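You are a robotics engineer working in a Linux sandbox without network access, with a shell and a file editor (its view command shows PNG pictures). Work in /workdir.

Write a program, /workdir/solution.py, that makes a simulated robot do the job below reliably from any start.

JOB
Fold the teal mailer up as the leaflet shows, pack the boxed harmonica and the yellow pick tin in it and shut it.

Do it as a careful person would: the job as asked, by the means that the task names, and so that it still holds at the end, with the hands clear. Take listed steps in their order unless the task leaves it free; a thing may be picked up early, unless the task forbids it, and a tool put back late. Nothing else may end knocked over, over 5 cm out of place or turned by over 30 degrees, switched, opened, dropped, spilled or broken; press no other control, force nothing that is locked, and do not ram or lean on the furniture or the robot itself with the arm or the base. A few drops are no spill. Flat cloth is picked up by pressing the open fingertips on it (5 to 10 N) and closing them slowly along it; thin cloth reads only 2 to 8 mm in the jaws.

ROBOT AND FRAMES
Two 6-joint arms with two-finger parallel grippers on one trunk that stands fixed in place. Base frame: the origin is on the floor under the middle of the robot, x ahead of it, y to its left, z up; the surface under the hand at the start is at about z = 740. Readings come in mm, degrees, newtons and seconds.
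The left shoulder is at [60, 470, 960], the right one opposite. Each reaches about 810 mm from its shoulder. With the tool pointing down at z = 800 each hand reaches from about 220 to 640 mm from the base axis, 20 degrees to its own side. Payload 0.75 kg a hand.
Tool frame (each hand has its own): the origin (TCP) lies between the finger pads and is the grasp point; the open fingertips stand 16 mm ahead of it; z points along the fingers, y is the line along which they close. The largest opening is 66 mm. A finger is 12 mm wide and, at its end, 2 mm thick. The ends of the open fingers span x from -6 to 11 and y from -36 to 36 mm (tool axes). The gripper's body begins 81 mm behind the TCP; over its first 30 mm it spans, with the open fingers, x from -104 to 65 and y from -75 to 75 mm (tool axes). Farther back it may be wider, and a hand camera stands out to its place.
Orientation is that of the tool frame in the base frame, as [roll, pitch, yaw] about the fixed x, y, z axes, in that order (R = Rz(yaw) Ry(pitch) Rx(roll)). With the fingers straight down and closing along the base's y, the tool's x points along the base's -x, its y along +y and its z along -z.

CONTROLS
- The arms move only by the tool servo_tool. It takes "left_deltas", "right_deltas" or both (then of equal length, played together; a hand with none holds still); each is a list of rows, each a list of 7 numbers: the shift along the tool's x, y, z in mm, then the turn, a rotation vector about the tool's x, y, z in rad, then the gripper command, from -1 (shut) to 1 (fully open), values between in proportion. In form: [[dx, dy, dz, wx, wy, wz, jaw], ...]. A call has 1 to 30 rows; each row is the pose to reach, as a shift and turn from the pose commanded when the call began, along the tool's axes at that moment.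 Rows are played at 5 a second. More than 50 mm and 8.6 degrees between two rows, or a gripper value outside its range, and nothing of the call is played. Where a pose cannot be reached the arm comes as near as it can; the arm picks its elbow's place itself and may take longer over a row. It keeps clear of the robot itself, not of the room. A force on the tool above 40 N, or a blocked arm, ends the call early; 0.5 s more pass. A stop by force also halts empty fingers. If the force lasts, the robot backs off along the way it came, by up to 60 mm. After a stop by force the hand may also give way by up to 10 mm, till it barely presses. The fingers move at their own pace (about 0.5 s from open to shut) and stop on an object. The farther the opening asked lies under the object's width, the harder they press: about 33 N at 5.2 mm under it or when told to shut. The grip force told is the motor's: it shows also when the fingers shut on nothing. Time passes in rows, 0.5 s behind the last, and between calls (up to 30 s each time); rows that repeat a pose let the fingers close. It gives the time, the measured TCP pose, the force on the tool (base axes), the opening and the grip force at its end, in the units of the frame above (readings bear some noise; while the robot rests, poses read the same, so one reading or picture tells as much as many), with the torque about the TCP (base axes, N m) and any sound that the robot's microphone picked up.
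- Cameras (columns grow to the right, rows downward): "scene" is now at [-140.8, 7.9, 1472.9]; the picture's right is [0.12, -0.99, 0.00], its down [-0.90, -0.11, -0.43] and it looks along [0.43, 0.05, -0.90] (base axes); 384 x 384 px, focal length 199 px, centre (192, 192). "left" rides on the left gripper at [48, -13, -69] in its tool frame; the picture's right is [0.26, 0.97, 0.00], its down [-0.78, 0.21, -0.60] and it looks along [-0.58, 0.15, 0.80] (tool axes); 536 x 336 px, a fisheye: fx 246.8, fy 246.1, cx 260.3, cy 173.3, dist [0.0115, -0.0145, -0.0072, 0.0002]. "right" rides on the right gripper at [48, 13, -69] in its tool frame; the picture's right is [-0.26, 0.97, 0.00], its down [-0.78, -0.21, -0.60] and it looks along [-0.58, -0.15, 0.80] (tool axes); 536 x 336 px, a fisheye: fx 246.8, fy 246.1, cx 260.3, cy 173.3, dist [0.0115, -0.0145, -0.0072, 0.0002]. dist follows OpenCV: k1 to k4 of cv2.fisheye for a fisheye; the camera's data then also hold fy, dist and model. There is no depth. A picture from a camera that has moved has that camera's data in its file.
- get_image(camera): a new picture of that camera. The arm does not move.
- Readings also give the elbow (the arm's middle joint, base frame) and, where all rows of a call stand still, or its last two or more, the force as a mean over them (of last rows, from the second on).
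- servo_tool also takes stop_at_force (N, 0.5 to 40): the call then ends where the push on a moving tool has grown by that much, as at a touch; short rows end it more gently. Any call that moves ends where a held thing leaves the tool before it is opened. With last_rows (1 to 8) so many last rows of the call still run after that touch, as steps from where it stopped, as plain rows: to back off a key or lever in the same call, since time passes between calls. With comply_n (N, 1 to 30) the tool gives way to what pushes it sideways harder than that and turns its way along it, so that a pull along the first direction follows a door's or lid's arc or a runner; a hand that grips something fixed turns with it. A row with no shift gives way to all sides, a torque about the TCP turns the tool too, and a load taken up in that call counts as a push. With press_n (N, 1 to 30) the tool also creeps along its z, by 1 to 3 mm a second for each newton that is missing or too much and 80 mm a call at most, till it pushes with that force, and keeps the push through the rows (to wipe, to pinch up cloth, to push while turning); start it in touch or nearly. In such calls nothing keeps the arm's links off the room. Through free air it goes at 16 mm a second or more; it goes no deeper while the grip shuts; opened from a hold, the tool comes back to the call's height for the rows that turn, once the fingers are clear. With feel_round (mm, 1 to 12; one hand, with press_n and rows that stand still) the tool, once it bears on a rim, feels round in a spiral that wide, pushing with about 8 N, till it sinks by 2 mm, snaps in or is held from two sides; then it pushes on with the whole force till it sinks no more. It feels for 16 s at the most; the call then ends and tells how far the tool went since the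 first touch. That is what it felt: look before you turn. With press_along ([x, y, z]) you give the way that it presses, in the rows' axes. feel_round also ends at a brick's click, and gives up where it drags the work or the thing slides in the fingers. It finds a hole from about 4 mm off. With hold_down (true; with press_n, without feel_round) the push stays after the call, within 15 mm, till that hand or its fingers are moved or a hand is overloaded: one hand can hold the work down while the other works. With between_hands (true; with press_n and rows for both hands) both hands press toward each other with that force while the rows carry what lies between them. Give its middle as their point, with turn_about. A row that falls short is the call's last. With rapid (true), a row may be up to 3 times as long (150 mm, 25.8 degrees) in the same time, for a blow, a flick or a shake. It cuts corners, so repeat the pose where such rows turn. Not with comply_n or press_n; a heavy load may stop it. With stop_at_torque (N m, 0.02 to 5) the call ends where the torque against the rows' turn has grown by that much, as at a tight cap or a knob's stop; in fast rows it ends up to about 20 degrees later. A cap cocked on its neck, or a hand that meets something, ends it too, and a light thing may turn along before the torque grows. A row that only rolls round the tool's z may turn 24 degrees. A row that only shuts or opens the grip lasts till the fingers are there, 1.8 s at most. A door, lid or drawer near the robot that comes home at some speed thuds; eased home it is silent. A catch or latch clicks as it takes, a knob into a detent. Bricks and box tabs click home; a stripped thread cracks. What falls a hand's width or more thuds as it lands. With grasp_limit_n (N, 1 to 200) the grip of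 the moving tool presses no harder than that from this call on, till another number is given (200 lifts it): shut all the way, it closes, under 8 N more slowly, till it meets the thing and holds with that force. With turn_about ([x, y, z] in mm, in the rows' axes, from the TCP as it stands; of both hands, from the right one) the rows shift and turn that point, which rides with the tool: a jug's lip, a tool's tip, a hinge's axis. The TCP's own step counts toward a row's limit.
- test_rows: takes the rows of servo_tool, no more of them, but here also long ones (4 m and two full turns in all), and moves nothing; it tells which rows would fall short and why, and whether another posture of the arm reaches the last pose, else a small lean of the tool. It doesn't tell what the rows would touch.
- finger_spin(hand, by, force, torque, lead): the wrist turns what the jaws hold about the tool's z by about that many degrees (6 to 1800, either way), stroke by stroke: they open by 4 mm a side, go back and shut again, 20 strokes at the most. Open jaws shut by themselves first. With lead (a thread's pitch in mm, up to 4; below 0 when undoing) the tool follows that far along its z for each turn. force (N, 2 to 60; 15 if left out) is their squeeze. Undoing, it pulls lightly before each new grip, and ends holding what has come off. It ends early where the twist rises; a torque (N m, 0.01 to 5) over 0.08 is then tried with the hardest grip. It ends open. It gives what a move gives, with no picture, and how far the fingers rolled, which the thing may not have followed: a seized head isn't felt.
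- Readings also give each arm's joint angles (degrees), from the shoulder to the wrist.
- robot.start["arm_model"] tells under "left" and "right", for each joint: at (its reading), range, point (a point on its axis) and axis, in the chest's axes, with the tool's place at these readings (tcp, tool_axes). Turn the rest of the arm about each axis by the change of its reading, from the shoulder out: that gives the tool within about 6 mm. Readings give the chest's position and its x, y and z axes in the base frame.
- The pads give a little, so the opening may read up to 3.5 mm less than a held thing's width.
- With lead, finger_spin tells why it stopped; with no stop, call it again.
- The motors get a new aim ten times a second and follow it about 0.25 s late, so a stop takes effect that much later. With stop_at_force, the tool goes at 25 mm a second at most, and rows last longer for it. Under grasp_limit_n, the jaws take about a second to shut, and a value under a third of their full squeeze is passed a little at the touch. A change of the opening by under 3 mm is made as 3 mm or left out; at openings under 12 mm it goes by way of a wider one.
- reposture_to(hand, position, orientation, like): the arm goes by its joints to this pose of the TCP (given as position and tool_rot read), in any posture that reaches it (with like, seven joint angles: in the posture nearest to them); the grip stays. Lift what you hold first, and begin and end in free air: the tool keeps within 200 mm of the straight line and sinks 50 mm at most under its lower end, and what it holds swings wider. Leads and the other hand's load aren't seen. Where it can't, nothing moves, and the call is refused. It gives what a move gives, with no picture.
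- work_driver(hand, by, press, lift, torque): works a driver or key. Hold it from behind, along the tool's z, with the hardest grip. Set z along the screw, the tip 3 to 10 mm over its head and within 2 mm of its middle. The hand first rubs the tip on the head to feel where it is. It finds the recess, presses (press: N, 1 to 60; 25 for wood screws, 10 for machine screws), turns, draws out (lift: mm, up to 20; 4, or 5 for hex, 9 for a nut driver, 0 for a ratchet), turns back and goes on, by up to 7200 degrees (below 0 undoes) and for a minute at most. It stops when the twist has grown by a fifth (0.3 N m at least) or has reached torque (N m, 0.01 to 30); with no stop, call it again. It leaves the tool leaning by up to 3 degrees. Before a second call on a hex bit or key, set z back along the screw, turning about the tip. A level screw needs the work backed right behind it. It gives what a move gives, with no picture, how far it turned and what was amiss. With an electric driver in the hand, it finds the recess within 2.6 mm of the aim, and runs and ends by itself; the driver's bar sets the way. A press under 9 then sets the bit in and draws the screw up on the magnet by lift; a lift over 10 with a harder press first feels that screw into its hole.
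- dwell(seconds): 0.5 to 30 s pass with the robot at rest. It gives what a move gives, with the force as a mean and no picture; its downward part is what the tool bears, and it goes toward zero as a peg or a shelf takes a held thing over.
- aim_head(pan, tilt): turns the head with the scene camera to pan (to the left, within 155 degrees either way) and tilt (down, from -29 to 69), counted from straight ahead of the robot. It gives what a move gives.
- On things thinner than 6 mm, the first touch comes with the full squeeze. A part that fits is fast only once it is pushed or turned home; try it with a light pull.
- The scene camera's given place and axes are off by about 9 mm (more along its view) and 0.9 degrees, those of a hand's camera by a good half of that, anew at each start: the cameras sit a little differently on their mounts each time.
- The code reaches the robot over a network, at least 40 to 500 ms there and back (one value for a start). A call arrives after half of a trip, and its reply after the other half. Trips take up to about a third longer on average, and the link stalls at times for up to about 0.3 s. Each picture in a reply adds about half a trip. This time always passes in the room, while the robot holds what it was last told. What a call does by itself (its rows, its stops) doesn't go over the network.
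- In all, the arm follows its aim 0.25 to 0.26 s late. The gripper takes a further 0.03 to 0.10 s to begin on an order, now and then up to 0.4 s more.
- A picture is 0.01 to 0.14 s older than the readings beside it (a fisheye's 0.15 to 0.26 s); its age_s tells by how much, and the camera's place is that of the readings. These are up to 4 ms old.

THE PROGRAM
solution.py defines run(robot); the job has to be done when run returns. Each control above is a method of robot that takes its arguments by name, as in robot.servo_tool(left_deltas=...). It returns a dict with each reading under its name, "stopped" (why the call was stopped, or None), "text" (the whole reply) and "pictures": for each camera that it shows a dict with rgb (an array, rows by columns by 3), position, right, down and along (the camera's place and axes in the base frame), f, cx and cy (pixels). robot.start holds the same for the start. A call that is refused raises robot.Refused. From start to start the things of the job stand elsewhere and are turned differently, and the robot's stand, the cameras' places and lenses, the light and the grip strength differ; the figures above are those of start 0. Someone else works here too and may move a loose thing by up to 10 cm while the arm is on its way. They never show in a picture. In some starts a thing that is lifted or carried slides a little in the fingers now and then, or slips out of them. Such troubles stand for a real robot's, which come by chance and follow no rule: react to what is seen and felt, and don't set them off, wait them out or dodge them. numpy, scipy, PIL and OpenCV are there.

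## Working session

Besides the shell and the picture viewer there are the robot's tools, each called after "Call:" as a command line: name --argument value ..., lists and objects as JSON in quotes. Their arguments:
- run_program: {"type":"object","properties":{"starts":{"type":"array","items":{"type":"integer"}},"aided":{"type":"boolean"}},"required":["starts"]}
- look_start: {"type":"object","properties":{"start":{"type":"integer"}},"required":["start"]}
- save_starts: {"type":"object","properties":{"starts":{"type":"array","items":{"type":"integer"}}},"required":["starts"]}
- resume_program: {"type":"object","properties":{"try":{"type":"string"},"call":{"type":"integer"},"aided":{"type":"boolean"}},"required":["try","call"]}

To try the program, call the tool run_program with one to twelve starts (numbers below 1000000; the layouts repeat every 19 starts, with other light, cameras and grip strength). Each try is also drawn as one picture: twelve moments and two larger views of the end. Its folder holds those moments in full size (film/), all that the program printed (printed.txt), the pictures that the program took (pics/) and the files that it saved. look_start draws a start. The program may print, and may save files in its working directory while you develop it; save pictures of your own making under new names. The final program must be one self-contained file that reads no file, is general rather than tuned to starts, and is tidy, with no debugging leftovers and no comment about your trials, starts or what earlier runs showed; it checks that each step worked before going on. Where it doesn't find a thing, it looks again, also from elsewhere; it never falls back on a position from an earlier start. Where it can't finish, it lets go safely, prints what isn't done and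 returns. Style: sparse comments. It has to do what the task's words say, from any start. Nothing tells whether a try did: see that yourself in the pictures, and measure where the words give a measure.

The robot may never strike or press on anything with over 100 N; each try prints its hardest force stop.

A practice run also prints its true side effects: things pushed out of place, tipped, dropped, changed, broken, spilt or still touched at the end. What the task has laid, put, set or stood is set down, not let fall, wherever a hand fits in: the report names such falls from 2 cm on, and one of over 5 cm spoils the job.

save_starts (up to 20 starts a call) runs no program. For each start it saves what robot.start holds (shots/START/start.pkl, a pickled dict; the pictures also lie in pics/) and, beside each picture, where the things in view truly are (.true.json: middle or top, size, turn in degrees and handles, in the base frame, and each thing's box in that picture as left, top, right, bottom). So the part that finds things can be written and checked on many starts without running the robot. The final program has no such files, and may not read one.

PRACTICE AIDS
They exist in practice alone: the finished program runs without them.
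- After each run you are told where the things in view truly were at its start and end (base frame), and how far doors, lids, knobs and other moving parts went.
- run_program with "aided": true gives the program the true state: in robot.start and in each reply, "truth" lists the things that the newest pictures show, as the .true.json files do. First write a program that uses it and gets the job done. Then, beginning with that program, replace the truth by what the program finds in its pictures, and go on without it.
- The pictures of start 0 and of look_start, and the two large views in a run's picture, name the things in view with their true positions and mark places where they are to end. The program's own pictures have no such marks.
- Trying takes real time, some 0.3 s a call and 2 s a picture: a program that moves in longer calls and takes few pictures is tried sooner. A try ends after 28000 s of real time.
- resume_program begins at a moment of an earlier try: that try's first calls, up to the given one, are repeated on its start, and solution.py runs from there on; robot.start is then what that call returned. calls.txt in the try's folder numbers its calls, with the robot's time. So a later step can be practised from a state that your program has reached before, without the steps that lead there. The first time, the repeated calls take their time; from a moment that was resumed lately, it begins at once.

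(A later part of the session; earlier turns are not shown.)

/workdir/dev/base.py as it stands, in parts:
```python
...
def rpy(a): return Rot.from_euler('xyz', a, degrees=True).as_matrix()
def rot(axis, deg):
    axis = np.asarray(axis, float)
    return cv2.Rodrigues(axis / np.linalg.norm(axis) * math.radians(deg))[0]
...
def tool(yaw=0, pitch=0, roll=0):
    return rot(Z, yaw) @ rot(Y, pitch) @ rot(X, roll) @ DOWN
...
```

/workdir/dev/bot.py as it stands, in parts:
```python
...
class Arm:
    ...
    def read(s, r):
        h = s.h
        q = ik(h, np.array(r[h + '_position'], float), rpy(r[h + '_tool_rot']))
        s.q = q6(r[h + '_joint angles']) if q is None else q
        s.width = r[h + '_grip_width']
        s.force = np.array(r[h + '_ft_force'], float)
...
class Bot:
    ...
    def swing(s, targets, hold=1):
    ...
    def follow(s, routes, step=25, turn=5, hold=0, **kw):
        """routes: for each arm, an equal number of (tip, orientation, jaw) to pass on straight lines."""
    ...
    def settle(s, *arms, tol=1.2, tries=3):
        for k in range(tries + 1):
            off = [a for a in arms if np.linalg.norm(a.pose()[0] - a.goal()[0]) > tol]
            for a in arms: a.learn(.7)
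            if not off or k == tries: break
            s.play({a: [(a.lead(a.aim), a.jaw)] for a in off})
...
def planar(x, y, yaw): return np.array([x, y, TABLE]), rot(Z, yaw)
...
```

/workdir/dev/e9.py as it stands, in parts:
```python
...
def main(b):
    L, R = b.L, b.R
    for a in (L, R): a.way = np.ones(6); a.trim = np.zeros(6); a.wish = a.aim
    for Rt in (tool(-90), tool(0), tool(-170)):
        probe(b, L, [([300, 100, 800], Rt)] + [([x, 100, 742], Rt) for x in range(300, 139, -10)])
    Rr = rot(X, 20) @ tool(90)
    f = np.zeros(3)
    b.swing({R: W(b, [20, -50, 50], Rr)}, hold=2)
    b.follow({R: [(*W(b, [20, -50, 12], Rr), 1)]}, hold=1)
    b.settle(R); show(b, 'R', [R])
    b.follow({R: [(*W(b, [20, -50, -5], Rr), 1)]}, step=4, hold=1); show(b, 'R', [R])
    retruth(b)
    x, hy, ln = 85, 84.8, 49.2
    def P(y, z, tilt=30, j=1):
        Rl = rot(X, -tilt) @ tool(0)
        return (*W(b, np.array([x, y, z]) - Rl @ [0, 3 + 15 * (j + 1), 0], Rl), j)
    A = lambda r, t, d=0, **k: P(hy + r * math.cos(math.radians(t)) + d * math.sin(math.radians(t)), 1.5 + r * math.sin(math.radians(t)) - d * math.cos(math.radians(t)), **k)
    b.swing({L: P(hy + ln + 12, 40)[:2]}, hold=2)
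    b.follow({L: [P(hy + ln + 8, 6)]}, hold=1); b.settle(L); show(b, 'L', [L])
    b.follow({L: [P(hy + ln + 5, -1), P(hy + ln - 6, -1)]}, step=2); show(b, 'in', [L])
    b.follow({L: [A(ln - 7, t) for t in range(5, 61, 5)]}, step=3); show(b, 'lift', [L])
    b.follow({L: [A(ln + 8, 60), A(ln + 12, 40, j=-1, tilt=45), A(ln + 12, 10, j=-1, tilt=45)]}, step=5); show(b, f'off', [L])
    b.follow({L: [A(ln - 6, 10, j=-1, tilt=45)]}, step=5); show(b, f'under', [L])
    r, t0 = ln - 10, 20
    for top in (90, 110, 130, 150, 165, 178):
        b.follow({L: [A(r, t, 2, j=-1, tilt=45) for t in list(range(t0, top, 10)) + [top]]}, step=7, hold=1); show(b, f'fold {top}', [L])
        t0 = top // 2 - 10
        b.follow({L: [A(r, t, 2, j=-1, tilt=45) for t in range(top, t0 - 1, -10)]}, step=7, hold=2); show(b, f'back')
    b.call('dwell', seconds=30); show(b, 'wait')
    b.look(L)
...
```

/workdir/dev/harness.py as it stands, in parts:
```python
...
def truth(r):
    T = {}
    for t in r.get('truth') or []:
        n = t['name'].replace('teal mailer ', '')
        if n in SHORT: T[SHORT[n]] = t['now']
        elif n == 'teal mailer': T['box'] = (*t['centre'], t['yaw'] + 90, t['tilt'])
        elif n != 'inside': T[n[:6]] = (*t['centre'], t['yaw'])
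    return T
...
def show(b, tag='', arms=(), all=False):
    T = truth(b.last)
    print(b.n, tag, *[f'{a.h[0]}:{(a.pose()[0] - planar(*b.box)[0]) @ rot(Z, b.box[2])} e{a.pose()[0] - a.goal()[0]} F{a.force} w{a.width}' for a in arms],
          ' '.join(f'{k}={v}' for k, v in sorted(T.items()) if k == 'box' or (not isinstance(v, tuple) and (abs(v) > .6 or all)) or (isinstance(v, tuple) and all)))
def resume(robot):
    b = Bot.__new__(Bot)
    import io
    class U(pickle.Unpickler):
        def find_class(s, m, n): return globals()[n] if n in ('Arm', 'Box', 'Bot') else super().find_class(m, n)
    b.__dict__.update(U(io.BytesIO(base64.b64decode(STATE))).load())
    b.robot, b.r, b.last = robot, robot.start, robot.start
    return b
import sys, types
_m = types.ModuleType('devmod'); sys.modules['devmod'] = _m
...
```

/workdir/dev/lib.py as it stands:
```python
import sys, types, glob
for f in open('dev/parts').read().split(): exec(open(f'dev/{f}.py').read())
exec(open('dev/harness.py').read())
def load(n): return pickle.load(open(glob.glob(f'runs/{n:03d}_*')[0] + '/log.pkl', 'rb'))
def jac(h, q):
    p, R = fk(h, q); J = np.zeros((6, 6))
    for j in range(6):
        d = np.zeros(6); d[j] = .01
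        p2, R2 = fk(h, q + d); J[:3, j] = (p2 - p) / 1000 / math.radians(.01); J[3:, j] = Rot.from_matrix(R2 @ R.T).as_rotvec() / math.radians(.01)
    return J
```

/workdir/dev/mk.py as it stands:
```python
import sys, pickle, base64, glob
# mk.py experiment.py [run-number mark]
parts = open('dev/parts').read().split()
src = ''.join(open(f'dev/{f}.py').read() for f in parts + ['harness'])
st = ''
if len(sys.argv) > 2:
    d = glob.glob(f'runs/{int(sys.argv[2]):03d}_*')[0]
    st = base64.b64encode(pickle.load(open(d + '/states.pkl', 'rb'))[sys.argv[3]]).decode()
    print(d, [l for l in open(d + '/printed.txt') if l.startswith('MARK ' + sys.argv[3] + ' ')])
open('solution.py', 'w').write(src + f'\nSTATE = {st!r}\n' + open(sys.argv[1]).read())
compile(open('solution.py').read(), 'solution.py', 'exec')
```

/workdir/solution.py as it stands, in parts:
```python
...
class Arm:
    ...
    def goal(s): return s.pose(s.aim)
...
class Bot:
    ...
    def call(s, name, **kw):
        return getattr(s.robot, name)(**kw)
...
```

Call:
resume_program --try "006_start4" --call 31 --aided true

```text
start 4: the program ran to its end; ended at 176 s after 34 calls; force stops 0; side effects: fan box is still touched; picture: runs/011_start4/film.png
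truly, at the start (base frame, mm): teal mailer middle [334.0, 8.0, 741.0], turned -81.0 degrees; boxed harmonica middle [427.0, 414.0, 750.0], turned -150.0 degrees; teal mailer inside top [338.0, 9.0, 743.0], turned -81.0 degrees; yellow pick tin middle [335.0, -280.0, 748.0], turned -90.0 degrees; teal mailer right front ear middle [269.0, -111.0, 741.0], turned to -0.0 degrees (shut 90.0, open 0.0); teal mailer left inner wall middle [306.0, 192.0, 741.0], turned to 0.0 degrees (shut 90.0, open 0.0); teal mailer left wall top middle [311.0, 160.0, 741.0], turned to 0.0 degrees (shut 90.0, open 0.0); teal mailer front wall middle [252.0, -4.0, 741.0], turned to 0.0 degrees (shut 90.0, open 0.0); teal mailer right outer wall middle [352.0, -109.0, 741.0], turned to -0.0 degrees (shut 90.0, open 0.0); teal mailer left back ear middle [399.0, 128.0, 741.0], turned to 0.0 degrees (shut 90.0, open 0.0); teal mailer left outer wall middle [316.0, 126.0, 741.0], turned to -0.0 degrees (shut 90.0, open 0.0); teal mailer right wall top middle [358.0, -143.0, 741.0], turned to 0.0 degrees (shut 90.0, open 0.0); teal mailer right inner wall middle [363.0, -176.0, 741.0], turned to 0.0 degrees (shut 90.0, open 0.0); teal mailer left lid wing middle [484.0, 132.0, 741.0], turned to 0.0 degrees (shut 90.0, open 0.0); teal mailer right back ear middle [432.0, -86.0, 741.0], turned to 0.0 degrees (shut 90.0, open 0.0); teal mailer left front ear middle [236.0, 103.0, 741.0], turned to -0.0 degrees (shut 90.0, open 0.0)
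truly, at the end (base frame, mm): teal mailer middle [339.0, 13.0, 741.0], turned -82.0 degrees; boxed harmonica middle [427.0, 414.0, 750.0], turned -150.0 degrees; teal mailer inside top [343.0, 14.0, 743.0], turned -82.0 degrees; yellow pick tin middle [335.0, -280.0, 748.0], turned -90.0 degrees; teal mailer left back ear middle [406.0, 132.0, 742.0], turned to 0.7 degrees (shut 90.0, open 0.0); teal mailer right outer wall middle [355.0, -105.0, 742.0], turned to 0.0 degrees (shut 90.0, open 0.0); teal mailer back wall middle [422.0, 25.0, 741.0], turned to -0.0 degrees (shut 90.0, open 0.0); teal mailer right back ear middle [436.0, -83.0, 742.0], turned to 0.0 degrees (shut 90.0, open 0.0); teal mailer left lid wing middle [490.0, 135.0, 742.0], turned to 0.0 degrees (shut 90.0, open 0.0); teal mailer right wall top middle [360.0, -138.0, 742.0], turned to -0.0 degrees (shut 90.0, open 0.0); teal mailer left outer wall middle [323.0, 131.0, 741.0], turned to -0.0 degrees (shut 90.0, open 0.0); teal mailer lid middle [504.0, 36.0, 741.0], turned to -0.0 degrees (shut 90.0, open 0.0); teal mailer front wall middle [256.0, 2.0, 742.0], turned to 0.0 degrees (shut 90.0, open 0.0); teal mailer right front ear middle [272.0, -105.0, 742.0], turned to 0.0 degrees (shut 90.0, open 0.0); teal mailer left wall top middle [318.0, 165.0, 741.0], turned to 0.0 degrees (shut 90.0, open 0.0); teal mailer right inner wall middle [364.0, -171.0, 742.0], turned to -0.0 degrees (shut 90.0, open 0.0)
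truly, parts that move: teal mailer right front ear turns from 90 (shut) to 0 (open) degrees: -0 at the start, -0 to -0 on the way, 0 at the end; teal mailer left inner wall turns from 90 (shut) to 0 (open) degrees: 0 at the start, 0 to 0 on the way, -0 at the end; teal mailer left wall top turns from 90 (shut) to 0 (open) degrees: 0 at the start, 0 to 0 on the way, 0 at the end; teal mailer front wall turns from 90 (shut) to 0 (open) degrees: 0 at the start, 0 to 0 on the way, 0 at the end; teal mailer right outer wall turns from 90 (shut) to 0 (open) degrees: -0 at the start, -0 to -0 on the way, 0 at the end; teal mailer left back ear turns from 90 (shut) to 0 (open) degrees: 0 at the start, 0 to 0.7 on the way, 0.7 at the end; teal mailer left outer wall turns from 90 (shut) to 0 (open) degrees: -0 at the start, -0 to -0 on the way, -0 at the end; teal mailer right wall top turns from 90 (shut) to 0 (open) degrees: 0 at the start, 0 to 0 on the way, -0 at the end
posture reaches the last pose from here)
33 R r:[ 20.7  -50.07  12.8 ] e[0.7  0.04 0.8 ] F[1.5 2.1 4.1] w66.1 box=(334.0, 8.0, 741.0, 9.0, 0)
34 R r:[ 22.15 -47.76   4.84] e[1.77 2.55 9.84] F[-5.4 -7.9 14.3] w66.1 box=(336.0, 11.0, 741.0, 9.0, 0)
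37 L l:[ 85.2  113.53  21.69] e[ 0.18  0.14 -0.81] F[ 7.6 -3.9 -4.1] w66.1 box=(336.0, 12.0, 741.0, 9.0, 0)
38 in l:[ 89.38 105.19  18.07] e[3.43 6.38 2.57] F[-9.3 11.6  9.3] w66.1 box=(337.0, 12.0, 741.0, 8.0, 0)
39 lift l:[83.53 79.5  53.33] e[-1.79  1.92 -1.22] F[-7.8  7.2  1.9] w66.1 Lbe=0.7 box=(338.0, 12.0, 741.0, 8.0, 0)
40 off l:[ 83.05 142.13  14.12] e[-1.8  -1.12 -0.13] F[ 1.7 -1.6  3. ] w0.0 Lbe=0.7 box=(338.0, 12.0, 741.0, 8.0, 0)
41 under l:[ 83.99 125.6   11.57] e[-1.06  0.21  0.45] F[-5.8  5.   4.3] w0.0 Lbe=0.7 box=(338.0, 12.0, 741.0, 8.0, 0)
42 fold 90 l:[83.54 85.56 42.63] e[-1.58  0.64 -0.19] F[-7.4  6.2  3.8] w0.0 Lbe=0.7 box=(338.0, 12.0, 741.0, 8.0, 0)
43 back Lbe=0.7 box=(338.0, 12.0, 741.0, 8.0, 0)
44 fold 110 l:[85.46 72.52 40.56] e[ 0.24  1.42 -0.58] F[-7.7  5.8  4.3] w0.0 Lbe=0.7 box=(338.0, 12.0, 741.0, 8.0, 0)
45 back Lbe=0.7 box=(338.0, 13.0, 741.0, 8.0, 0)
46 fold 130 l:[84.9  60.4  35.18] e[-0.31  1.36  0.25] F[-7.6  6.   4.8] w0.0 Lbe=0.7 box=(338.0, 13.0, 741.0, 8.0, 0)
47 back Lbe=0.7 box=(338.0, 13.0, 741.0, 8.0, 0)
48 fold 150 l:[84.23 51.8  24.33] e[-1.09  1.92 -0.62] F[-5.6  5.7  5.5] w0.0 Lbe=0.7 box=(338.0, 13.0, 741.0, 8.0, 0)
49 back Lbe=0.7 box=(338.0, 13.0, 741.0, 8.0, 0)
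50 fold 165 l:[84.12 47.04 14.58] e[-1.13  1.55 -1.12] F[-6.1  6.4  6.1] w0.0 Lbe=0.7 box=(338.0, 13.0, 741.0, 8.0, 0)
51 back Lbe=0.7 box=(339.0, 13.0, 741.0, 8.0, 0)
52 fold 178 l:[85.12 45.42  6.56] e[-0.17  1.85 -0.43] F[-5.8  6.1  6.4] w0.0 Lbe=0.7 box=(339.0, 13.0, 741.0, 8.0, 0)
53 back Lbe=0.7 box=(339.0, 13.0, 741.0, 8.0, 0)
54 wait Lbe=0.7 box=(339.0, 13.0, 741.0, 8.0, 0)
56 over l:[81.48 52.09 35.51] e[-3.51 -0.31 -3.02] F[ 1.  -1.1  3.3] w0.0 Lbe=0.7 box=(339.0, 13.0, 741.0, 8.0, 0)
57 unfold 70 l:[83.89 94.95 34.98] e[-1.35  1.43 -4.04] F[  9.4 -11.   -5.2] w0.0 Lbe=0.7 box=(339.0, 13.0, 741.0, 8.0, 0)
58 back Lbe=0.7 box=(339.0, 13.0, 741.0, 8.0, 0)
59 unfold 50 l:[ 84.73 107.89  29.17] e[-0.65  2.35 -3.65] F[ 9.  -9.8 -5.7] w0.0 Lbe=0.7 box=(339.0, 13.0, 741.0, 8.0, 0)
60 back Lbe=0.7 box=(339.0, 13.0, 741.0, 8.0, 0)
61 unfold 30 l:[ 82.5  118.13  15.94] e[-3.    2.94 -6.9 ] F[ 0.2 -1.8  0. ] w0.0 Lbe=0.7 box=(339.0, 13.0, 741.0, 8.0, 0)
62 back Lbe=0.7 box=(339.0, 13.0, 741.0, 8.0, 0)
```

```bash
cd /workdir && grep -A6 PROBE runs/011_start4/printed.txt | cut -c1-700 | head -30; head -14 runs/010_start4/printed.txt | cut -c1-200
```

```text
PROBE left hand would fall short: row 9, 10, 11, 12, 13, 14, 15, 16, 17, 18 (row 9: the arm would meet the robot's body; short by 7.0 mm and 0.0 degrees; no clear posture reaches the last pose from here)
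PROBE left hand would fall short: row 10, 11, 12, 13, 14, 15, 16, 17, 18 (row 10: the arm would meet the robot's body; short by 6.0 mm and 0.0 degrees; no clear posture reaches the last pose from here)
PROBE left hand would fall short: row 11, 12, 13, 14, 15, 16, 17, 18 (row 11: the arm would meet the robot's body; short by 4.0 mm and 0.0 degrees; no clear posture reaches the last pose from here)
33 R r:[ 20.7  -50.07  12.8 ] e[0.7  0.04 0.8 ] F[1.5 2.1 4.1] w66.1 box=(334.0, 8.0, 741.0, 9.0, 0)
34 R r:[ 22.15 -47.76   4.84] e[1.77 2.55 9.84] F[-5.4 -7.9 14.3] w66.1 box=(336.0, 11.0, 741.0, 9.0, 0)
37 L l:[ 85.2  113.53  21.69] e[ 0.18  0.14 -0.81] F[ 7.6 -3.9 -4.1] w66.1 box=(336.0, 12.0, 741.0, 9.0, 0)
38 in l:[ 89.38 105.19  18.07] e[3.43 6.38 2.57] F[-9.3 11.6  9.3] w66.1 box=(337.0, 12.0, 741.0, 8.0, 0)
39 lift l:[83.53 79.5  53.33] e[-1.79  1.92 -1.22] F[-7.8  7.2  1.9] w66.1 Lbe=0.7 box=(338.0, 12.0, 741.0, 8.0, 0)
40 off l:[ 83.05 142.13  14.12] e[-1.8  -1.12 -0.13] F[ 1.7 -1.6  3. ] w0.0 Lbe=0.7 box=(338.0, 12.0, 741.0, 8.0, 0)
32 R r:[ 58.77 -37.51  48.89] e[-1.6   2.27 -1.11] F[-11.1 -15.3   1.5] w66.1 box=(334.0, 8.0, 741.0, 9.0, 0)
33 R r:[ 61.95 -40.31  12.17] e[1.98 0.   0.17] F[1.  1.7 3.7] w0.0 box=(334.0, 8.0, 741.0, 9.0, 0)
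35 R r:[ 59.89 -40.19  11.35] e[-0.08 -0.2  -0.65] F[ 4.   4.3 -5.4] w0.0 box=(334.0, 8.0, 741.0, 9.0, 0)
36 R r:[ 58.4  -41.4    2.83] e[-1.36 -1.64  7.83] F[ -7.2 -13.   10.7] w0.0 box=(335.0, 9.0, 742.0, 9.0, 0)
37 L l:[ 79.74 124.92  67.45] e[-0.38  0.72  1.4 ] F[ 1.5 -1.2  4.6] w66.1 box=(335.0, 10.0, 742.0, 9.0, 0)
38 L l:[ 79.79 120.54  31.83] e[-0.27  0.36 -0.21] F[-6.2  4.6  5.5] w66.1 box=(335.0, 10.0, 742.0, 9.0, 0)
39 down l:[ 82.5  116.78  28.06] e[2.53 0.03 3.02] F[-8.4  8.2 12.1] w65.5 box=(335.0, 10.0, 742.0, 9.0, 0)
40 in l:[ 92.02 110.99  28.28] e[11.11  6.66  3.23] F[-8.7 11.6 10.4] w65.8 box=(337.0, 10.0, 742.0, 7.0, 0)
41 lift 10 l:[ 85.18 110.53  30.87] e[ 4.33  5.79 -4.18] F[ 7.7  1.2 -8.9] w66.1 Lbe=1.4 box=(337.0, 10.0, 742.0, 7.0, 0)
42 lift 20 l:[ 85.71 109.5   38.04] e[ 4.7   6.78 -4.28] F[-1.   6.4 -6.8] w66.1 Lbe=9.5 box=(337.0, 10.0, 742.0, 7.0, 0)
43 lift 30 l:[ 86.06 108.13  42.87] e[ 4.77  8.62 -6.27] F[-1.9  7.4 -5.1] w66.1 Lbe=15.4 box=(338.0, 10.0, 742.0, 7.0, 0)
44 lift 40 l:[ 88.05 104.64  51.41] e[ 6.61  9.76 -3.91] F[-4.5  8.7 -4.9] w66.1 Lbe=25.8 box=(338.0, 11.0, 742.0, 7.0, 0)
46 off l:[ 80.12 105.78  62.94] e[ 0.27 -0.95 -1.38] F[ 6.8 -4.8 -6.8] w66.1 Lbe=7.4 box=(339.0, 11.0, 742.0, 6.0, 0)
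47 wait Lbe=7.4 box=(339.0, 11.0, 742.0, 6.0, 0)
```

```bash
cd /workdir && cat > dev/util.py <<'EOF'
def W(b, p, R=None):
    pb, Rb = planar(*b.box)
    return (pb + Rb @ np.array(p, float), Rb @ R)
def retruth(b):
    t = truth(b.last).get('box')
    if t: b.box = np.array([t[0] + 1.2, t[1] + 4.4, t[3]])
EOF
cat dev/util.py > dev/e10.py; cat >> dev/e10.py <<'EOF'
def main(b):
    L, R = b.L, b.R
    for a in (L, R): a.way = np.ones(6); a.trim = np.zeros(6); a.wish = a.aim
    Rr = rot(X, 20) @ tool(90)
    b.swing({R: W(b, [70, -50, 50], Rr)}, hold=2)
    b.follow({R: [(*W(b, [70, -50, 12], Rr), 1)]}, hold=1)
    b.settle(R)
    b.follow({R: [(*W(b, [70, -50, -8], Rr), 1)]}, step=4, hold=1); show(b, 'R', [R])
    x, hy, ln = 80, 84.8, 49.2
    def P(y, z, tilt, j=1):
        Rl = rot(X, -tilt) @ tool(0)
        return (*W(b, np.array([x, y, z]) - Rl @ [0, 33 * (j + 1) / 2, 0], Rl), j)
    b.swing({L: P(146, 40, 10)[:2]}, hold=2)
    for tilt, over, zz, mode in ((10, 6, -1, 0), (10, 11, -1, 0), (25, 11, -1, 0), (45, 11, -1, 0), (10, 8, -3, 0), (10, 5, -1, 1), (25, 5, -1, 1), (10, 5, -1, 2), (25, 8, -1, 2)):
        retruth(b)
        b.follow({L: [P(144, 15, tilt), P(141, 6, tilt)]}, hold=1); b.settle(L)
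        b.follow({L: [P(140, zz, tilt)]}, step=3)
        if mode == 0:
            b.follow({L: [P(134 - over, zz, tilt)]}, step=3); show(b, f'in {tilt} {over} {zz}', [L])
            b.follow({L: [P(134 - over - 2, 12, tilt)]}, step=2); show(b, 'up', [L])
            b.follow({L: [P(134 - over, 3, tilt), P(142, 3, tilt)]}, step=4)
        if mode == 1:
            b.follow({L: [P(134, zz, tilt)]}, step=3)
            d = (L.cmd[1].T @ rot(Z, b.box[2]) @ [0, -1, 0]).tolist()
            b.follow({L: [P(134, zz, tilt)] * 8}, press_n=over, press_along=d); show(b, f'in press {tilt} {over}', [L])
            b.follow({L: [P(134, 12, tilt)]}, step=2, press_n=over, press_along=d); show(b, 'up', [L])
            b.follow({L: [P(134, 3, tilt), P(156, 3, tilt)]}, step=4)
            L.cmd = [np.array(b.r['left_position'], float), rpy(b.r['left_tool_rot'])]
        if mode == 2:
            b.follow({L: [P(137, zz, tilt)]}, step=3)
            b.follow({L: [(*P(137, zz, tilt)[:2], -1)] * 3}, grasp_limit_n=over); show(b, f'in jaw {tilt} {over}', [L])
            b.follow({L: [(*P(137, 12, tilt)[:2], -1)]}, step=2); show(b, 'up', [L])
            b.follow({L: [(*P(137, 3, tilt)[:2], -1), P(140, 3, tilt), P(144, 3, tilt)]}, step=4, grasp_limit_n=200)
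EOF
python3 - <<'EOF'
import re
s=open('/workdir/dev/e10.py').read()
s=s.replace("(10, 5, -1, 1), (25, 5, -1, 1), (10, 5, -1, 2), (25, 8, -1, 2))","(10, 5, -1, 2), (25, 8, -1, 2), (10, 5, -1, 1))")
open('/workdir/dev/e10.py','w').write(s)
EOF
python3 dev/mk.py dev/e10.py 6 cal
```

```text
runs/006_start4 ['MARK cal 31\n']
```

Call:
resume_program --try "006_start4" --call 31 --aided true

```text
start 4: the program ran to its end; ended at 176 s after 62 calls; force stops 0; side effects: fan box is still touched; picture: runs/012_start4/film.png
truly, at the start (base frame, mm): teal mailer middle [334.0, 8.0, 741.0], turned -81.0 degrees; boxed harmonica middle [427.0, 414.0, 750.0], turned -150.0 degrees; teal mailer inside top [338.0, 9.0, 743.0], turned -81.0 degrees; yellow pick tin middle [335.0, -280.0, 748.0], turned -90.0 degrees; teal mailer right front ear middle [269.0, -111.0, 741.0], turned to -0.0 degrees (shut 90.0, open 0.0); teal mailer left inner wall middle [306.0, 192.0, 741.0], turned to 0.0 degrees (shut 90.0, open 0.0); teal mailer left wall top middle [311.0, 160.0, 741.0], turned to 0.0 degrees (shut 90.0, open 0.0); teal mailer front wall middle [252.0, -4.0, 741.0], turned to 0.0 degrees (shut 90.0, open 0.0); teal mailer right outer wall middle [352.0, -109.0, 741.0], turned to -0.0 degrees (shut 90.0, open 0.0); teal mailer left back ear middle [399.0, 128.0, 741.0], turned to 0.0 degrees (shut 90.0, open 0.0); teal mailer left outer wall middle [316.0, 126.0, 741.0], turned to -0.0 degrees (shut 90.0, open 0.0); teal mailer right wall top middle [358.0, -143.0, 741.0], turned to 0.0 degrees (shut 90.0, open 0.0); teal mailer right inner wall middle [363.0, -176.0, 741.0], turned to 0.0 degrees (shut 90.0, open 0.0); teal mailer left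 lid wing middle [484.0, 132.0, 741.0], turned to 0.0 degrees (shut 90.0, open 0.0); teal mailer right back ear middle [432.0, -86.0, 741.0], turned to 0.0 degrees (shut 90.0, open 0.0); teal mailer left front ear middle [236.0, 103.0, 741.0], turned to -0.0 degrees (shut 90.0, open 0.0)
truly, at the end (base frame, mm): teal mailer middle [353.0, 2.0, 741.0], turned -95.0 degrees; boxed harmonica middle [427.0, 414.0, 750.0], turned -150.0 degrees; teal mailer inside top [357.0, 1.0, 743.0], turned -95.0 degrees; yellow pick tin middle [335.0, -280.0, 748.0], turned -90.0 degrees; teal mailer left back ear middle [445.0, 102.0, 742.0], turned to 2.1 degrees (shut 90.0, open 0.0); teal mailer back wall middle [436.0, -6.0, 742.0], turned to 0.0 degrees (shut 90.0, open 0.0); teal mailer left outer wall middle [363.0, 120.0, 742.0], turned to 0.0 degrees (shut 90.0, open 0.0); teal mailer right back ear middle [425.0, -114.0, 742.0], turned to 0.1 degrees (shut 90.0, open 0.0); teal mailer left wall top middle [366.0, 154.0, 742.0], turned to 0.0 degrees (shut 90.0, open 0.0); teal mailer left lid wing middle [528.0, 86.0, 742.0], turned to 0.1 degrees (shut 90.0, open 0.0); teal mailer lid middle [518.0, -13.0, 742.0], turned to -0.0 degrees (shut 90.0, open 0.0); teal mailer left inner wall middle [369.0, 187.0, 742.0], turned to 0.0 degrees (shut 90.0, open 0.0); teal mailer right outer wall middle [342.0, -117.0, 742.0], turned to 0.0 degrees (shut 90.0, open 0.0); teal mailer right lid wing middle [510.0, -112.0, 742.0], turned to 0.0 degrees (shut 90.0, open 0.0); teal mailer front wall middle [269.0, 9.0, 742.0], turned to 0.0 degrees (shut 90.0, open 0.0); teal mailer left front ear middle [280.0, 117.0, 742.0], turned to 0.4 degrees (shut 90.0, open 0.0)
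truly, parts that move: teal mailer right front ear turns from 90 (shut) to 0 (open) degrees: -0 at the start, -0 to -0 on the way, 0 at the end; teal mailer left inner wall turns from 90 (shut) to 0 (open) degrees: 0 at the start, 0 to 0 on the way, 0 at the end; teal mailer left wall top turns from 90 (shut) to 0 (open) degrees: 0 at the start, 0 to 0 on the way, 0 at the end; teal mailer front wall turns from 90 (shut) to 0 (open) degrees: 0 at the start, 0 to 0 on the way, 0 at the end; teal mailer right outer wall turns from 90 (shut) to 0 (open) degrees: -0 at the start, -0 to -0 on the way, 0 at the end; teal mailer left back ear turns from 90 (shut) to 0 (open) degrees: 0 at the start, 0 to 17.6 on the way, 2.1 at the end; teal mailer left outer wall turns from 90 (shut) to 0 (open) degrees: -0 at the start, -0 to 0.1 on the way, 0 at the end; teal mailer right wall top turns from 90 (shut) to 0 (open) degrees: 0 at the start, 0 to 0 on the way, 0 at the end
34 R r:[ 72.77 -47.1    4.82] e[ 2.28  3.3  12.82] F[ -9.8 -10.8  15.3] w66.1 box=(336.0, 11.0, 741.0, 9.0, 0)
41 in 10 6 -1 l:[ 83.11 102.93   6.19] e[1.91 7.82 1.46] F[-11.7  13.3   9.4] w66.1 box=(337.0, 12.0, 741.0, 9.0, 0)
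42 up l:[ 84.4  102.44  13.  ] e[ 2.95  9.52 -4.73] F[ 1.2  4.3 -5.9] w66.1 Lbe=7.8 box=(337.0, 13.0, 741.0, 8.0, 0)
49 in 10 11 -1 l:[ 84.09 102.09   6.07] e[ 2.44 12.04  1.34] F[-14.4  17.8  12.8] w66.1 Lbe=1.3 box=(338.0, 13.0, 741.0, 8.0, 0)
50 up l:[ 86.18 101.36   9.78] e[ 4.34 13.59 -7.95] F[-1.1  7.7 -7. ] w66.1 Lbe=6.0 box=(339.0, 14.0, 741.0, 8.0, 0)
55 in 25 11 -1 l:[ 84.53 104.11  15.4 ] e[ 3.16 11.49  2.45] F[-15.2  17.2  14.1] w66.1 Lbe=1.2 box=(339.0, 14.0, 741.0, 7.0, 0)
56 up l:[ 85.11 104.02  18.45] e[ 3.5  13.45 -7.5 ] F[-1.6  7.8 -6. ] w66.1 Lbe=4.9 box=(340.0, 14.0, 741.0, 7.0, 0)
62 in 45 11 -1 l:[ 89.17 110.31  26.18] e[ 7.8  11.68  3.84] F[-13.3  17.1  15.9] w65.8 Lbe=1.3 box=(341.0, 14.0, 741.0, 7.0, 0)
63 up l:[ 86.76 109.98  28.27] e[ 5.2  13.05 -7.07] F[ 4.7  3.2 -7.8] w66.1 Lbe=3.8 box=(341.0, 14.0, 741.0, 6.0, 0)
69 in 10 8 -3 l:[ 83.39 102.26   5.74] e[2.45 9.06 3.01] F[-13.4  15.2  12.5] w66.1 Lbe=0.9 box=(341.0, 15.0, 741.0, 6.0, 0)
70 up l:[ 84.89 101.36  12.85] e[ 3.84 10.32 -4.88] F[ 0.6  5.6 -6. ] w66.1 Lbe=8.6 box=(342.0, 15.0, 741.0, 6.0, 0)
75 in jaw 10 5 l:[ 82.79 111.63   4.19] e[ 2.03  7.38 -0.54] F[-3.   6.1  6.5] w42.8 Lbe=1.3 box=(343.0, 15.0, 741.0, 5.0, 0)
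76 up l:[ 84.99 113.34  13.9 ] e[ 4.04  9.31 -3.83] F[ 5.9  1.5 -5.7] w35.3 Lbe=13.1 box=(344.0, 15.0, 741.0, 4.0, 0)
82 in jaw 25 8 l:[ 78.6  104.86  11.79] e[-1.32 -2.28 -1.16] F[-4.8  3.7  2.3] w0.0 Lbe=0.7 box=(349.0, 1.0, 741.0, -2.0, 0)
83 up l:[ 77.68 105.35  22.5 ] e[-2.26 -1.82 -3.44] F[ 7.8 -5.2 -7.5] w0.0 Lbe=0.7 box=(349.0, 1.0, 741.0, -2.0, 0)
91 in press 10 5 l:[ 83.36 102.55   6.42] e[3.4  0.94 1.69] F[-11.2  12.5   5. ] w66.1 box=(349.0, 1.0, 741.0, -2.0, 0)
92 up l:[93.39 96.78 21.33] e[13.22 -5.18  3.6 ] F[-7.3 14.8  0.7] w66.1 Lbe=17.6 box=(353.0, 2.0, 742.0, -5.0, 0)
```

```bash
cd /workdir && python3 - <<'EOF'
s=open('/workdir/dev/e9.py').read()
a=s.index("    for Rt in (tool(-90)"); b=s.index("    Rr = rot")
s=s[:a]+s[b:]
s=s.replace("[20, -50,","[70, -50,").replace("[70, -50, -5]","[70, -50, -16]")
s=s.replace("tilt=30, j=1","tilt=15, j=1").replace("P(hy + ln - 6, -1)","P(hy + ln - 9, -1)").replace("A(ln - 7, t)","A(ln - 11, t)")
s=s.replace("    b.follow({L: [A(ln + 8, 60)","    if truth(b.last)['Lbe'] < 20: return\n    retruth(b); b.follow({L: [A(ln + 8, 60)")
open('/workdir/dev/e9.py','w').write(s)
EOF
python3 dev/mk.py dev/e9.py 6 cal
```

```text
runs/006_start4 ['MARK cal 31\n']
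```

Call:
resume_program --try "006_start4" --call 31 --aided true

```text
start 4: the program ran to its end; ended at 176 s after 33 calls; force stops 1, the hardest at 40 N; side effects: fan box is still touched; fan box back is still touched; picture: runs/013_start4/film.png
truly, at the start (base frame, mm): teal mailer middle [334.0, 8.0, 741.0], turned -81.0 degrees; boxed harmonica middle [427.0, 414.0, 750.0], turned -150.0 degrees; teal mailer inside top [338.0, 9.0, 743.0], turned -81.0 degrees; yellow pick tin middle [335.0, -280.0, 748.0], turned -90.0 degrees; teal mailer right front ear middle [269.0, -111.0, 741.0], turned to -0.0 degrees (shut 90.0, open 0.0); teal mailer left inner wall middle [306.0, 192.0, 741.0], turned to 0.0 degrees (shut 90.0, open 0.0); teal mailer left wall top middle [311.0, 160.0, 741.0], turned to 0.0 degrees (shut 90.0, open 0.0); teal mailer front wall middle [252.0, -4.0, 741.0], turned to 0.0 degrees (shut 90.0, open 0.0); teal mailer right outer wall middle [352.0, -109.0, 741.0], turned to -0.0 degrees (shut 90.0, open 0.0); teal mailer left back ear middle [399.0, 128.0, 741.0], turned to 0.0 degrees (shut 90.0, open 0.0); teal mailer left outer wall middle [316.0, 126.0, 741.0], turned to -0.0 degrees (shut 90.0, open 0.0); teal mailer right wall top middle [358.0, -143.0, 741.0], turned to 0.0 degrees (shut 90.0, open 0.0); teal mailer right inner wall middle [363.0, -176.0, 741.0], turned to 0.0 degrees (shut 90.0, open 0.0); teal mailer left lid wing middle [484.0, 132.0, 741.0], turned to 0.0 degrees (shut 90.0, open 0.0); teal mailer right back ear middle [432.0, -86.0, 741.0], turned to 0.0 degrees (shut 90.0, open 0.0); teal mailer left front ear middle [236.0, 103.0, 741.0], turned to -0.0 degrees (shut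 90.0, open 0.0)
truly, at the end (base frame, mm): teal mailer middle [352.0, 14.0, 742.0], turned -86.0 degrees; boxed harmonica middle [427.0, 414.0, 750.0], turned -150.0 degrees; teal mailer inside top [356.0, 14.0, 743.0], turned -86.0 degrees; yellow pick tin middle [335.0, -280.0, 748.0], turned -90.0 degrees; teal mailer back wall middle [436.0, 20.0, 741.0], turned to -0.0 degrees (shut 90.0, open 0.0); teal mailer right back ear middle [442.0, -89.0, 742.0], turned to 0.1 degrees (shut 90.0, open 0.0); teal mailer left back ear middle [430.0, 102.0, 765.0], turned to 94.9 degrees (shut 90.0, open 0.0); teal mailer right outer wall middle [360.0, -105.0, 742.0], turned to 0.0 degrees (shut 90.0, open 0.0); teal mailer lid middle [519.0, 25.0, 741.0], turned to 0.0 degrees (shut 90.0, open 0.0); teal mailer right lid wing middle [525.0, -74.0, 742.0], turned to 0.1 degrees (shut 90.0, open 0.0); teal mailer right wall top middle [362.0, -138.0, 742.0], turned to -0.0 degrees (shut 90.0, open 0.0); teal mailer left lid wing middle [513.0, 124.0, 742.0], turned to 0.1 degrees (shut 90.0, open 0.0); teal mailer right inner wall middle [364.0, -172.0, 742.0], turned to -0.0 degrees (shut 90.0, open 0.0); teal mailer front wall middle [269.0, 9.0, 742.0], turned to 0.0 degrees (shut 90.0, open 0.0); teal mailer right front ear middle [277.0, -99.0, 742.0], turned to 0.0 degrees (shut 90.0, open 0.0); teal mailer left outer wall middle [345.0, 133.0, 742.0], turned to 0.0 degrees (shut 90.0, open 0.0)
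truly, parts that move: teal mailer right front ear turns from 90 (shut) to 0 (open) degrees: -0 at the start, -0 to -0 on the way, 0 at the end; teal mailer left inner wall turns from 90 (shut) to 0 (open) degrees: 0 at the start, 0 to 0 on the way, 0 at the end; teal mailer left wall top turns from 90 (shut) to 0 (open) degrees: 0 at the start, 0 to 0 on the way, 0 at the end; teal mailer front wall turns from 90 (shut) to 0 (open) degrees: 0 at the start, 0 to 0 on the way, 0 at the end; teal mailer right outer wall turns from 90 (shut) to 0 (open) degrees: -0 at the start, -0 to -0 on the way, 0 at the end; teal mailer left back ear turns from 90 (shut) to 0 (open) degrees: 0 at the start, 0 to 172 on the way, 94.9 at the end; teal mailer left outer wall turns from 90 (shut) to 0 (open) degrees: -0 at the start, -0 to 0.1 on the way, 0 at the end; teal mailer right wall top turns from 90 (shut) to 0 (open) degrees: 0 at the start, 0 to 0 on the way, -0 at the end
der l:[ 88.63 132.15   9.91] e[ 2.89  7.27 -1.22] F[-9.2 11.4  7.2] w0.0 Lbe=15.3 box=(343.0, 18.0, 741.0, 5.0, 0)
44 fold 90 l:[86.9  86.97 43.17] e[1.65 2.48 0.35] F[-8.5  6.3  3.2] w0.0 Lbe=90.4 box=(345.0, 19.0, 741.0, 5.0, 0)
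45 back Lbe=52.0 box=(345.0, 19.0, 741.0, 5.0, 0)
46 fold 110 l:[87.22 72.68 42.1 ] e[2.05 1.75 0.95] F[-7.7  6.5  4.1] w0.0 Lbe=110.0 box=(345.0, 19.0, 741.0, 5.0, 0)
47 back Lbe=58.5 box=(345.0, 19.0, 741.0, 5.0, 0)
48 fold 130 l:[86.45 60.91 34.85] e[ 1.25  2.04 -0.09] F[-7.8  6.4  5.1] w0.0 Lbe=129.2 box=(345.0, 19.0, 741.0, 5.0, 0)
49 back Lbe=66.9 box=(345.0, 19.0, 741.0, 5.0, 0)
50 fold 150 l:[86.52 50.73 25.54] e[1.41 1.15 0.59] F[-6.6  6.   6.7] w0.0 Lbe=149.1 box=(345.0, 19.0, 741.0, 5.0, 0)
51 back Lbe=77.9 box=(345.0, 19.0, 741.0, 5.0, 0)
52 fold 165 l:[86.52 46.11 16.92] e[1.43 0.93 1.22] F[-7.2  6.5  6.2] w0.0 Lbe=162.7 box=(345.0, 19.0, 741.0, 5.0, 0)
53 back Lbe=86.9 box=(345.0, 19.0, 741.0, 5.0, 0)
54 fold 178 l:[87.9  42.33 10.85] e[ 3.02 -0.93  3.87] F[-8.2  8.   8.5] w0.0 Lbe=172.0 box=(345.0, 19.0, 741.0, 5.0, 0)
55 back Lbe=95.0 box=(345.0, 19.0, 741.0, 5.0, 0)
56 wait Lbe=95.0 box=(345.0, 20.0, 741.0, 5.0, 0)
58 over l:[100.21  48.44  73.48] e[15.48 -1.8  34.96] F[-10.5  17.7  29.9] w0.0 Lbe=95.0 box=(346.0, 20.0, 742.0, 4.0, 0)
TEXT 59 ['stops so far: 1, the hardest at 40 N', 'stopped in row 2 (left hand): the force on the tool passed its limit at 40 N (the readings are from after the stop) (hand on the other arm); the commanded pose is now the measured one']
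STOPPED stopped in row 2 (left hand): the force on the tool passed its limit at 40 N (the readings are from after the stop) (hand on the other arm); the commanded pose is now the measured one
59 unfold 70 l:[102.27  47.37  74.81] e[ 21.98 -43.9   35.79] F[ 8.9 -6.8  1.2] w0.0 Lbe=95.0 box=(347.0, 19.0, 742.0, 4.0, 0)
TEXT 60 ['stops so far: 1, the hardest at 40 N']
60 back Lbe=95.0 box=(349.0, 17.0, 742.0, 4.0, 0)
TEXT 61 ['stops so far: 1, the hardest at 40 N']
61 unfold 50 l:[98.35 47.3  73.68] e[ 19.36 -56.46  40.87] F[  8.1 -11.7   5.5] w0.0 Lbe=95.0 box=(349.0, 17.0, 742.0, 4.0, 0)
TEXT 62 ['stops so far: 1, the hardest at 40 N']
62 back Lbe=94.9 box=(351.0, 15.0, 742.0, 4.0, 0)
TEXT 63 ['stops so far: 1, the hardest at 40 N']
63 unfold 30 l:[98.98 45.5  71.7 ] e[ 21.15 -67.41  48.86] F[ 2.5 -6.4 17.4] w0.0 Lbe=94.9 box=(351.0, 16.0, 742.0, 4.0, 0)
TEXT 64 ['stops so far: 1, the hardest at 40 N']
64 back Lbe=94.9 box=(352.0, 14.0, 742.0, 4.0, 0)
```

```bash
cd /workdir && head -40 runs/013_start4/calls.txt | tail -12 | cut -c1-150; tail -3 runs/013_start4/calls.txt | cut -c1-150; grep -n "" runs/013_start4/printed.txt | head -8 | cut -c1-200; grep -n -i "test_rows" runs/011_start4/calls.txt | cut -c1-100; tail -1 runs/011_start4/calls.txt | cut -c1-100
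```

```text
29 56.2 s servo_tool
30 56.5 s get_image
31 62.0 s servo_tool
32 66.0 s servo_tool
33 67.4 s servo_tool
34 69.8 s servo_tool
35 71.8 s servo_tool
36 73.2 s servo_tool
37 74.2 s servo_tool
38 75.2 s servo_tool
39 76.2 s servo_tool
40 79.2 s servo_tool
62 170.2 s servo_tool
63 173.2 s servo_tool
64 176.3 s servo_tool
1:33 R r:[ 70.25 -50.    11.83] e[ 0.24  0.04 -0.17] F[0.3 0.8 3.2] w66.1 box=(334.0, 8.0, 741.0, 9.0, 0)
2:34 R r:[ 74.72 -44.6    5.09] e[ 3.82  6.07 21.09] F[ -9.8 -12.   22.8] w66.1 box=(338.0, 14.0, 741.0, 9.0, 0)
3:39 L l:[ 83.33 110.68  13.59] e[-1.74  0.29 -0.96] F[ 9.6 -7.4 -7.1] w66.1 box=(338.0, 15.0, 741.0, 9.0, 0)
4:40 in l:[ 89.12 103.     9.05] e[ 2.52 10.4   1.51] F[-13.6  15.6   9.8] w66.1 box=(338.0, 15.0, 741.0, 9.0, 0)
5:41 lift l:[97.54 91.09 39.33] e[ 9.41 20.79 -3.79] F[-8.9 17.7  5.7] w66.1 Lbe=37.2 box=(342.0, 17.0, 741.0, 6.0, 0)
6:42 off l:[ 83.88 141.37  15.01] e[-0.95 -1.69  0.76] F[ 2.7 -1.8  3.2] w0.0 Lbe=19.0 box=(342.0, 17.0, 741.0, 6.0, 0)
7:43 under l:[ 88.63 132.15   9.91] e[ 2.89  7.27 -1.22] F[-9.2 11.4  7.2] w0.0 Lbe=15.3 box=(343.0, 18.0, 741.0, 5.0, 0)
8:44 fold 90 l:[86.9  86.97 43.17] e[1.65 2.48 0.35] F[-8.5  6.3  3.2] w0.0 Lbe=90.4 box=(345.0, 19.0, 741.0, 5.0, 0)
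32:32 62.3 s test_rows
33:33 62.6 s test_rows
34:34 62.9 s test_rows
65 176.3 s servo_tool
```

```bash
cd /workdir && cat > dev/mk.py <<'EOF'
import sys, pickle, base64, glob
# mk.py experiment.py [run-number call|mark]
argv = sys.argv[:]
parts = open('dev/parts').read().split()
src = ''.join(open(f'dev/{f}.py').read() for f in parts + ['harness'])
st = ''
if len(argv) > 2:
    d = glob.glob(f'runs/{int(argv[2]):03d}_*')[0]
    S = pickle.load(open(d + '/states.pkl', 'rb'))
    if argv[3].isdigit():
        if int(argv[3]) in S: raw = S[int(argv[3])]
        else:
            exec(open('dev/lib.py').read())
            e = [e for e in load(int(argv[2])) if e['n'] == int(argv[3])][0]
            raw = pickle.dumps(dict(arms=e['arms'], L=e['arms']['left'], R=e['arms']['right'], box=e['box'], n=e['n']))
    else:
        raw = S[argv[3]]
    st = base64.b64encode(raw).decode()
    print(d, [l for l in open(d + '/printed.txt') if l.startswith('MARK ' + argv[3] + ' ')])
open('solution.py', 'w').write(src + f'\nSTATE = {st!r}\n' + ''.join(open(f).read() for f in argv[1].split(',')))
compile(open('solution.py').read(), 'solution.py', 'exec')
EOF
python3 - <<'EOF'
s=open('/workdir/dev/harness.py').read()
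s=s.replace("    b.robot, b.r, b.last = robot, robot.start, robot.start\n","    b.robot, b.r, b.last = robot, robot.start, robot.start\n    for a in b.arms.values(): a.read(b.r)\n")
open('/workdir/dev/harness.py','w').write(s)
EOF
cat > dev/e11.py <<'EOF'
def main(b):
    L, R = b.L, b.R
    retruth(b)
    x, hy, ln = 85, 84.8, 49.2
    def P(y, z, tilt=45, j=-1):
        Rl = rot(X, -tilt) @ tool(0)
        return (*W(b, np.array([x, y, z]) - Rl @ [0, 3 + 15 * (j + 1), 0], Rl), j)
    A = lambda r, t, d=0, **k: P(hy + r * math.cos(math.radians(t)) + d * math.sin(math.radians(t)), 1.5 + r * math.sin(math.radians(t)) - d * math.cos(math.radians(t)), **k)
    r, t0 = ln - 10, 20
    g = lambda: truth(b.last)['Lbe']
    for top, hold in ((70, 0), (70, 0), (70, 20), (110, 0), (110, 0), (110, 0), (110, 20), (140, 0), (140, 5), (140, 20)):
        b.follow({L: [A(r, t, 2) for t in list(range(t0, top, 10)) + [top]]}, step=14, hold=1); v = [g()]
        if hold: b.call('dwell', seconds=hold); v.append(g())
        t0 = top // 2 - 25
        b.follow({L: [A(r, t, 2) for t in range(top, t0 - 1, -10)]}, step=14, hold=1); v.append(g())
        b.call('dwell', seconds=3); v.append(g())
        print(top, hold, v)
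    b.follow({R: [(R.goal()[0] + [0, 0, 40], R.goal()[1], 1), (*W(b, [0, -160, 30], rot(X, 20) @ tool(90)), 1), (*W(b, [0, -160, -8], rot(X, 20) @ tool(90)), 1)]}, step=12)
    retruth(b)
    b.follow({L: [P(hy + 35, 75, 0), P(hy - 30, 75, 0), P(hy - 30, 38, 0)]}); show(b, 'over', [L])
    for top in (60, 45, 30, 15):
        b.follow({L: [A(44, t, -4, tilt=0) for t in range(120, top - 1, -15)]}, step=14, hold=1); v = [g()]
        b.follow({L: [A(44, t, -4, tilt=0) for t in range(top, 121, 15)]}, step=14, hold=2); print('unfold', top, v, g())
    b.follow({L: [P(hy + 35, 95, 0)]})
EOF
python3 dev/mk.py dev/util.py,dev/e11.py 13 43
```

```text
runs/013_start4 []
```

Call:
resume_program --try "013_start4" --call 43 --aided true

```text
start 4: the program ran to its end; ended at 283 s after 45 calls; force stops 0; side effects: fan box right inner is still touched; picture: runs/014_start4/film.png
truly, at the start (base frame, mm): teal mailer middle [334.0, 8.0, 741.0], turned -81.0 degrees; boxed harmonica middle [427.0, 414.0, 750.0], turned -150.0 degrees; teal mailer inside top [338.0, 9.0, 743.0], turned -81.0 degrees; yellow pick tin middle [335.0, -280.0, 748.0], turned -90.0 degrees; teal mailer right front ear middle [269.0, -111.0, 741.0], turned to -0.0 degrees (shut 90.0, open 0.0); teal mailer left inner wall middle [306.0, 192.0, 741.0], turned to 0.0 degrees (shut 90.0, open 0.0); teal mailer left wall top middle [311.0, 160.0, 741.0], turned to 0.0 degrees (shut 90.0, open 0.0); teal mailer front wall middle [252.0, -4.0, 741.0], turned to 0.0 degrees (shut 90.0, open 0.0); teal mailer right outer wall middle [352.0, -109.0, 741.0], turned to -0.0 degrees (shut 90.0, open 0.0); teal mailer left back ear middle [399.0, 128.0, 741.0], turned to 0.0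 degrees (shut 90.0, open 0.0); teal mailer left outer wall middle [316.0, 126.0, 741.0], turned to -0.0 degrees (shut 90.0, open 0.0); teal mailer right wall top middle [358.0, -143.0, 741.0], turned to 0.0 degrees (shut 90.0, open 0.0); teal mailer right inner wall middle [363.0, -176.0, 741.0], turned to 0.0 degrees (shut 90.0, open 0.0); teal mailer left lid wing middle [484.0, 132.0, 741.0], turned to 0.0 degrees (shut 90.0, open 0.0); teal mailer right back ear middle [432.0, -86.0, 741.0], turned to 0.0 degrees (shut 90.0, open 0.0); teal mailer left front ear middle [236.0, 103.0, 741.0], turned to -0.0 degrees (shut 90.0, open 0.0)
truly, at the end (base frame, mm): teal mailer middle [345.0, 21.0, 742.0], turned -87.0 degrees; boxed harmonica middle [427.0, 414.0, 750.0], turned -150.0 degrees; teal mailer inside top [349.0, 21.0, 743.0], turned -87.0 degrees; yellow pick tin middle [335.0, -280.0, 748.0], turned -90.0 degrees; teal mailer right wall top middle [354.0, -132.0, 741.0], turned to -0.3 degrees (shut 90.0, open 0.0); teal mailer right inner wall middle [356.0, -165.0, 741.0], turned to 0.3 degrees (shut 90.0, open 0.0); teal mailer right outer wall middle [352.0, -98.0, 742.0], turned to -0.0 degrees (shut 90.0, open 0.0); teal mailer left back ear middle [421.0, 127.0, 759.0], turned to 47.4 degrees (shut 90.0, open 0.0); teal mailer right back ear middle [434.0, -82.0, 742.0], turned to 0.0 degrees (shut 90.0, open 0.0); teal mailer right front ear middle [269.0, -92.0, 742.0], turned to 0.0 degrees (shut 90.0, open 0.0); teal mailer left lid wing middle [506.0, 130.0, 742.0], turned to 0.0 degrees (shut 90.0, open 0.0); teal mailer left outer wall middle [338.0, 140.0, 742.0], turned to 0.0 degrees (shut 90.0, open 0.0); teal mailer left wall top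 middle [336.0, 173.0, 742.0], turned to -0.0 degrees (shut 90.0, open 0.0); teal mailer left inner wall middle [334.0, 207.0, 742.0], turned to -0.0 degrees (shut 90.0, open 0.0); teal mailer back wall middle [429.0, 26.0, 742.0], turned to -0.0 degrees (shut 90.0, open 0.0); teal mailer lid middle [511.0, 31.0, 742.0], turned to 0.0 degrees (shut 90.0, open 0.0)
truly, parts that move: teal mailer right front ear turns from 90 (shut) to 0 (open) degrees: -0 at the start, -0 to -0 on the way, 0 at the end; teal mailer left inner wall turns from 90 (shut) to 0 (open) degrees: 0 at the start, 0 to 0 on the way, -0 at the end; teal mailer left wall top turns from 90 (shut) to 0 (open) degrees: 0 at the start, 0 to 0 on the way, -0 at the end; teal mailer front wall turns from 90 (shut) to 0 (open) degrees: 0 at the start, 0 to 0 on the way, 0 at the end; teal mailer right outer wall turns from 90 (shut) to 0 (open) degrees: -0 at the start, -0 to -0 on the way, -0 at the end; teal mailer left back ear turns from 90 (shut) to 0 (open) degrees: 0 at the start, 0 to 143.6 on the way, 47.4 at the end; teal mailer left outer wall turns from 90 (shut) to 0 (open) degrees: -0 at the start, -0 to 0.1 on the way, 0 at the end; teal mailer right wall top turns from 90 (shut) to 0 (open) degrees: 0 at the start, -0.3 to 0 on the way, -0.3 at the end
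70 0 [69.6, 34.3, 34.5]
70 0 [71.0, 36.4, 36.4]
70 20 [70.2, 77.2, 44.0, 44.0]
110 0 [110.5, 56.3, 56.3]
110 0 [110.6, 59.6, 59.6]
110 0 [112.6, 62.2, 62.2]
110 20 [112.9, 115.7, 68.1, 68.1]
140 0 [139.6, 75.3, 75.3]
140 5 [140.8, 141.4, 83.5, 83.5]
140 20 [141.7, 143.6, 85.7, 85.7]
79 over l:[85.41 51.57 39.12] e[ 0.42 -0.21  1.12] F[ 2.7 -2.1  2.7] w0.0 Lbe=85.6 box=(344.0, 20.0, 742.0, 3.0, 0)
unfold 60 [64.6] 68.9
unfold 45 [49.6] 68.9
unfold 30 [35.0] 61.3
unfold 15 [21.3] 47.4
```

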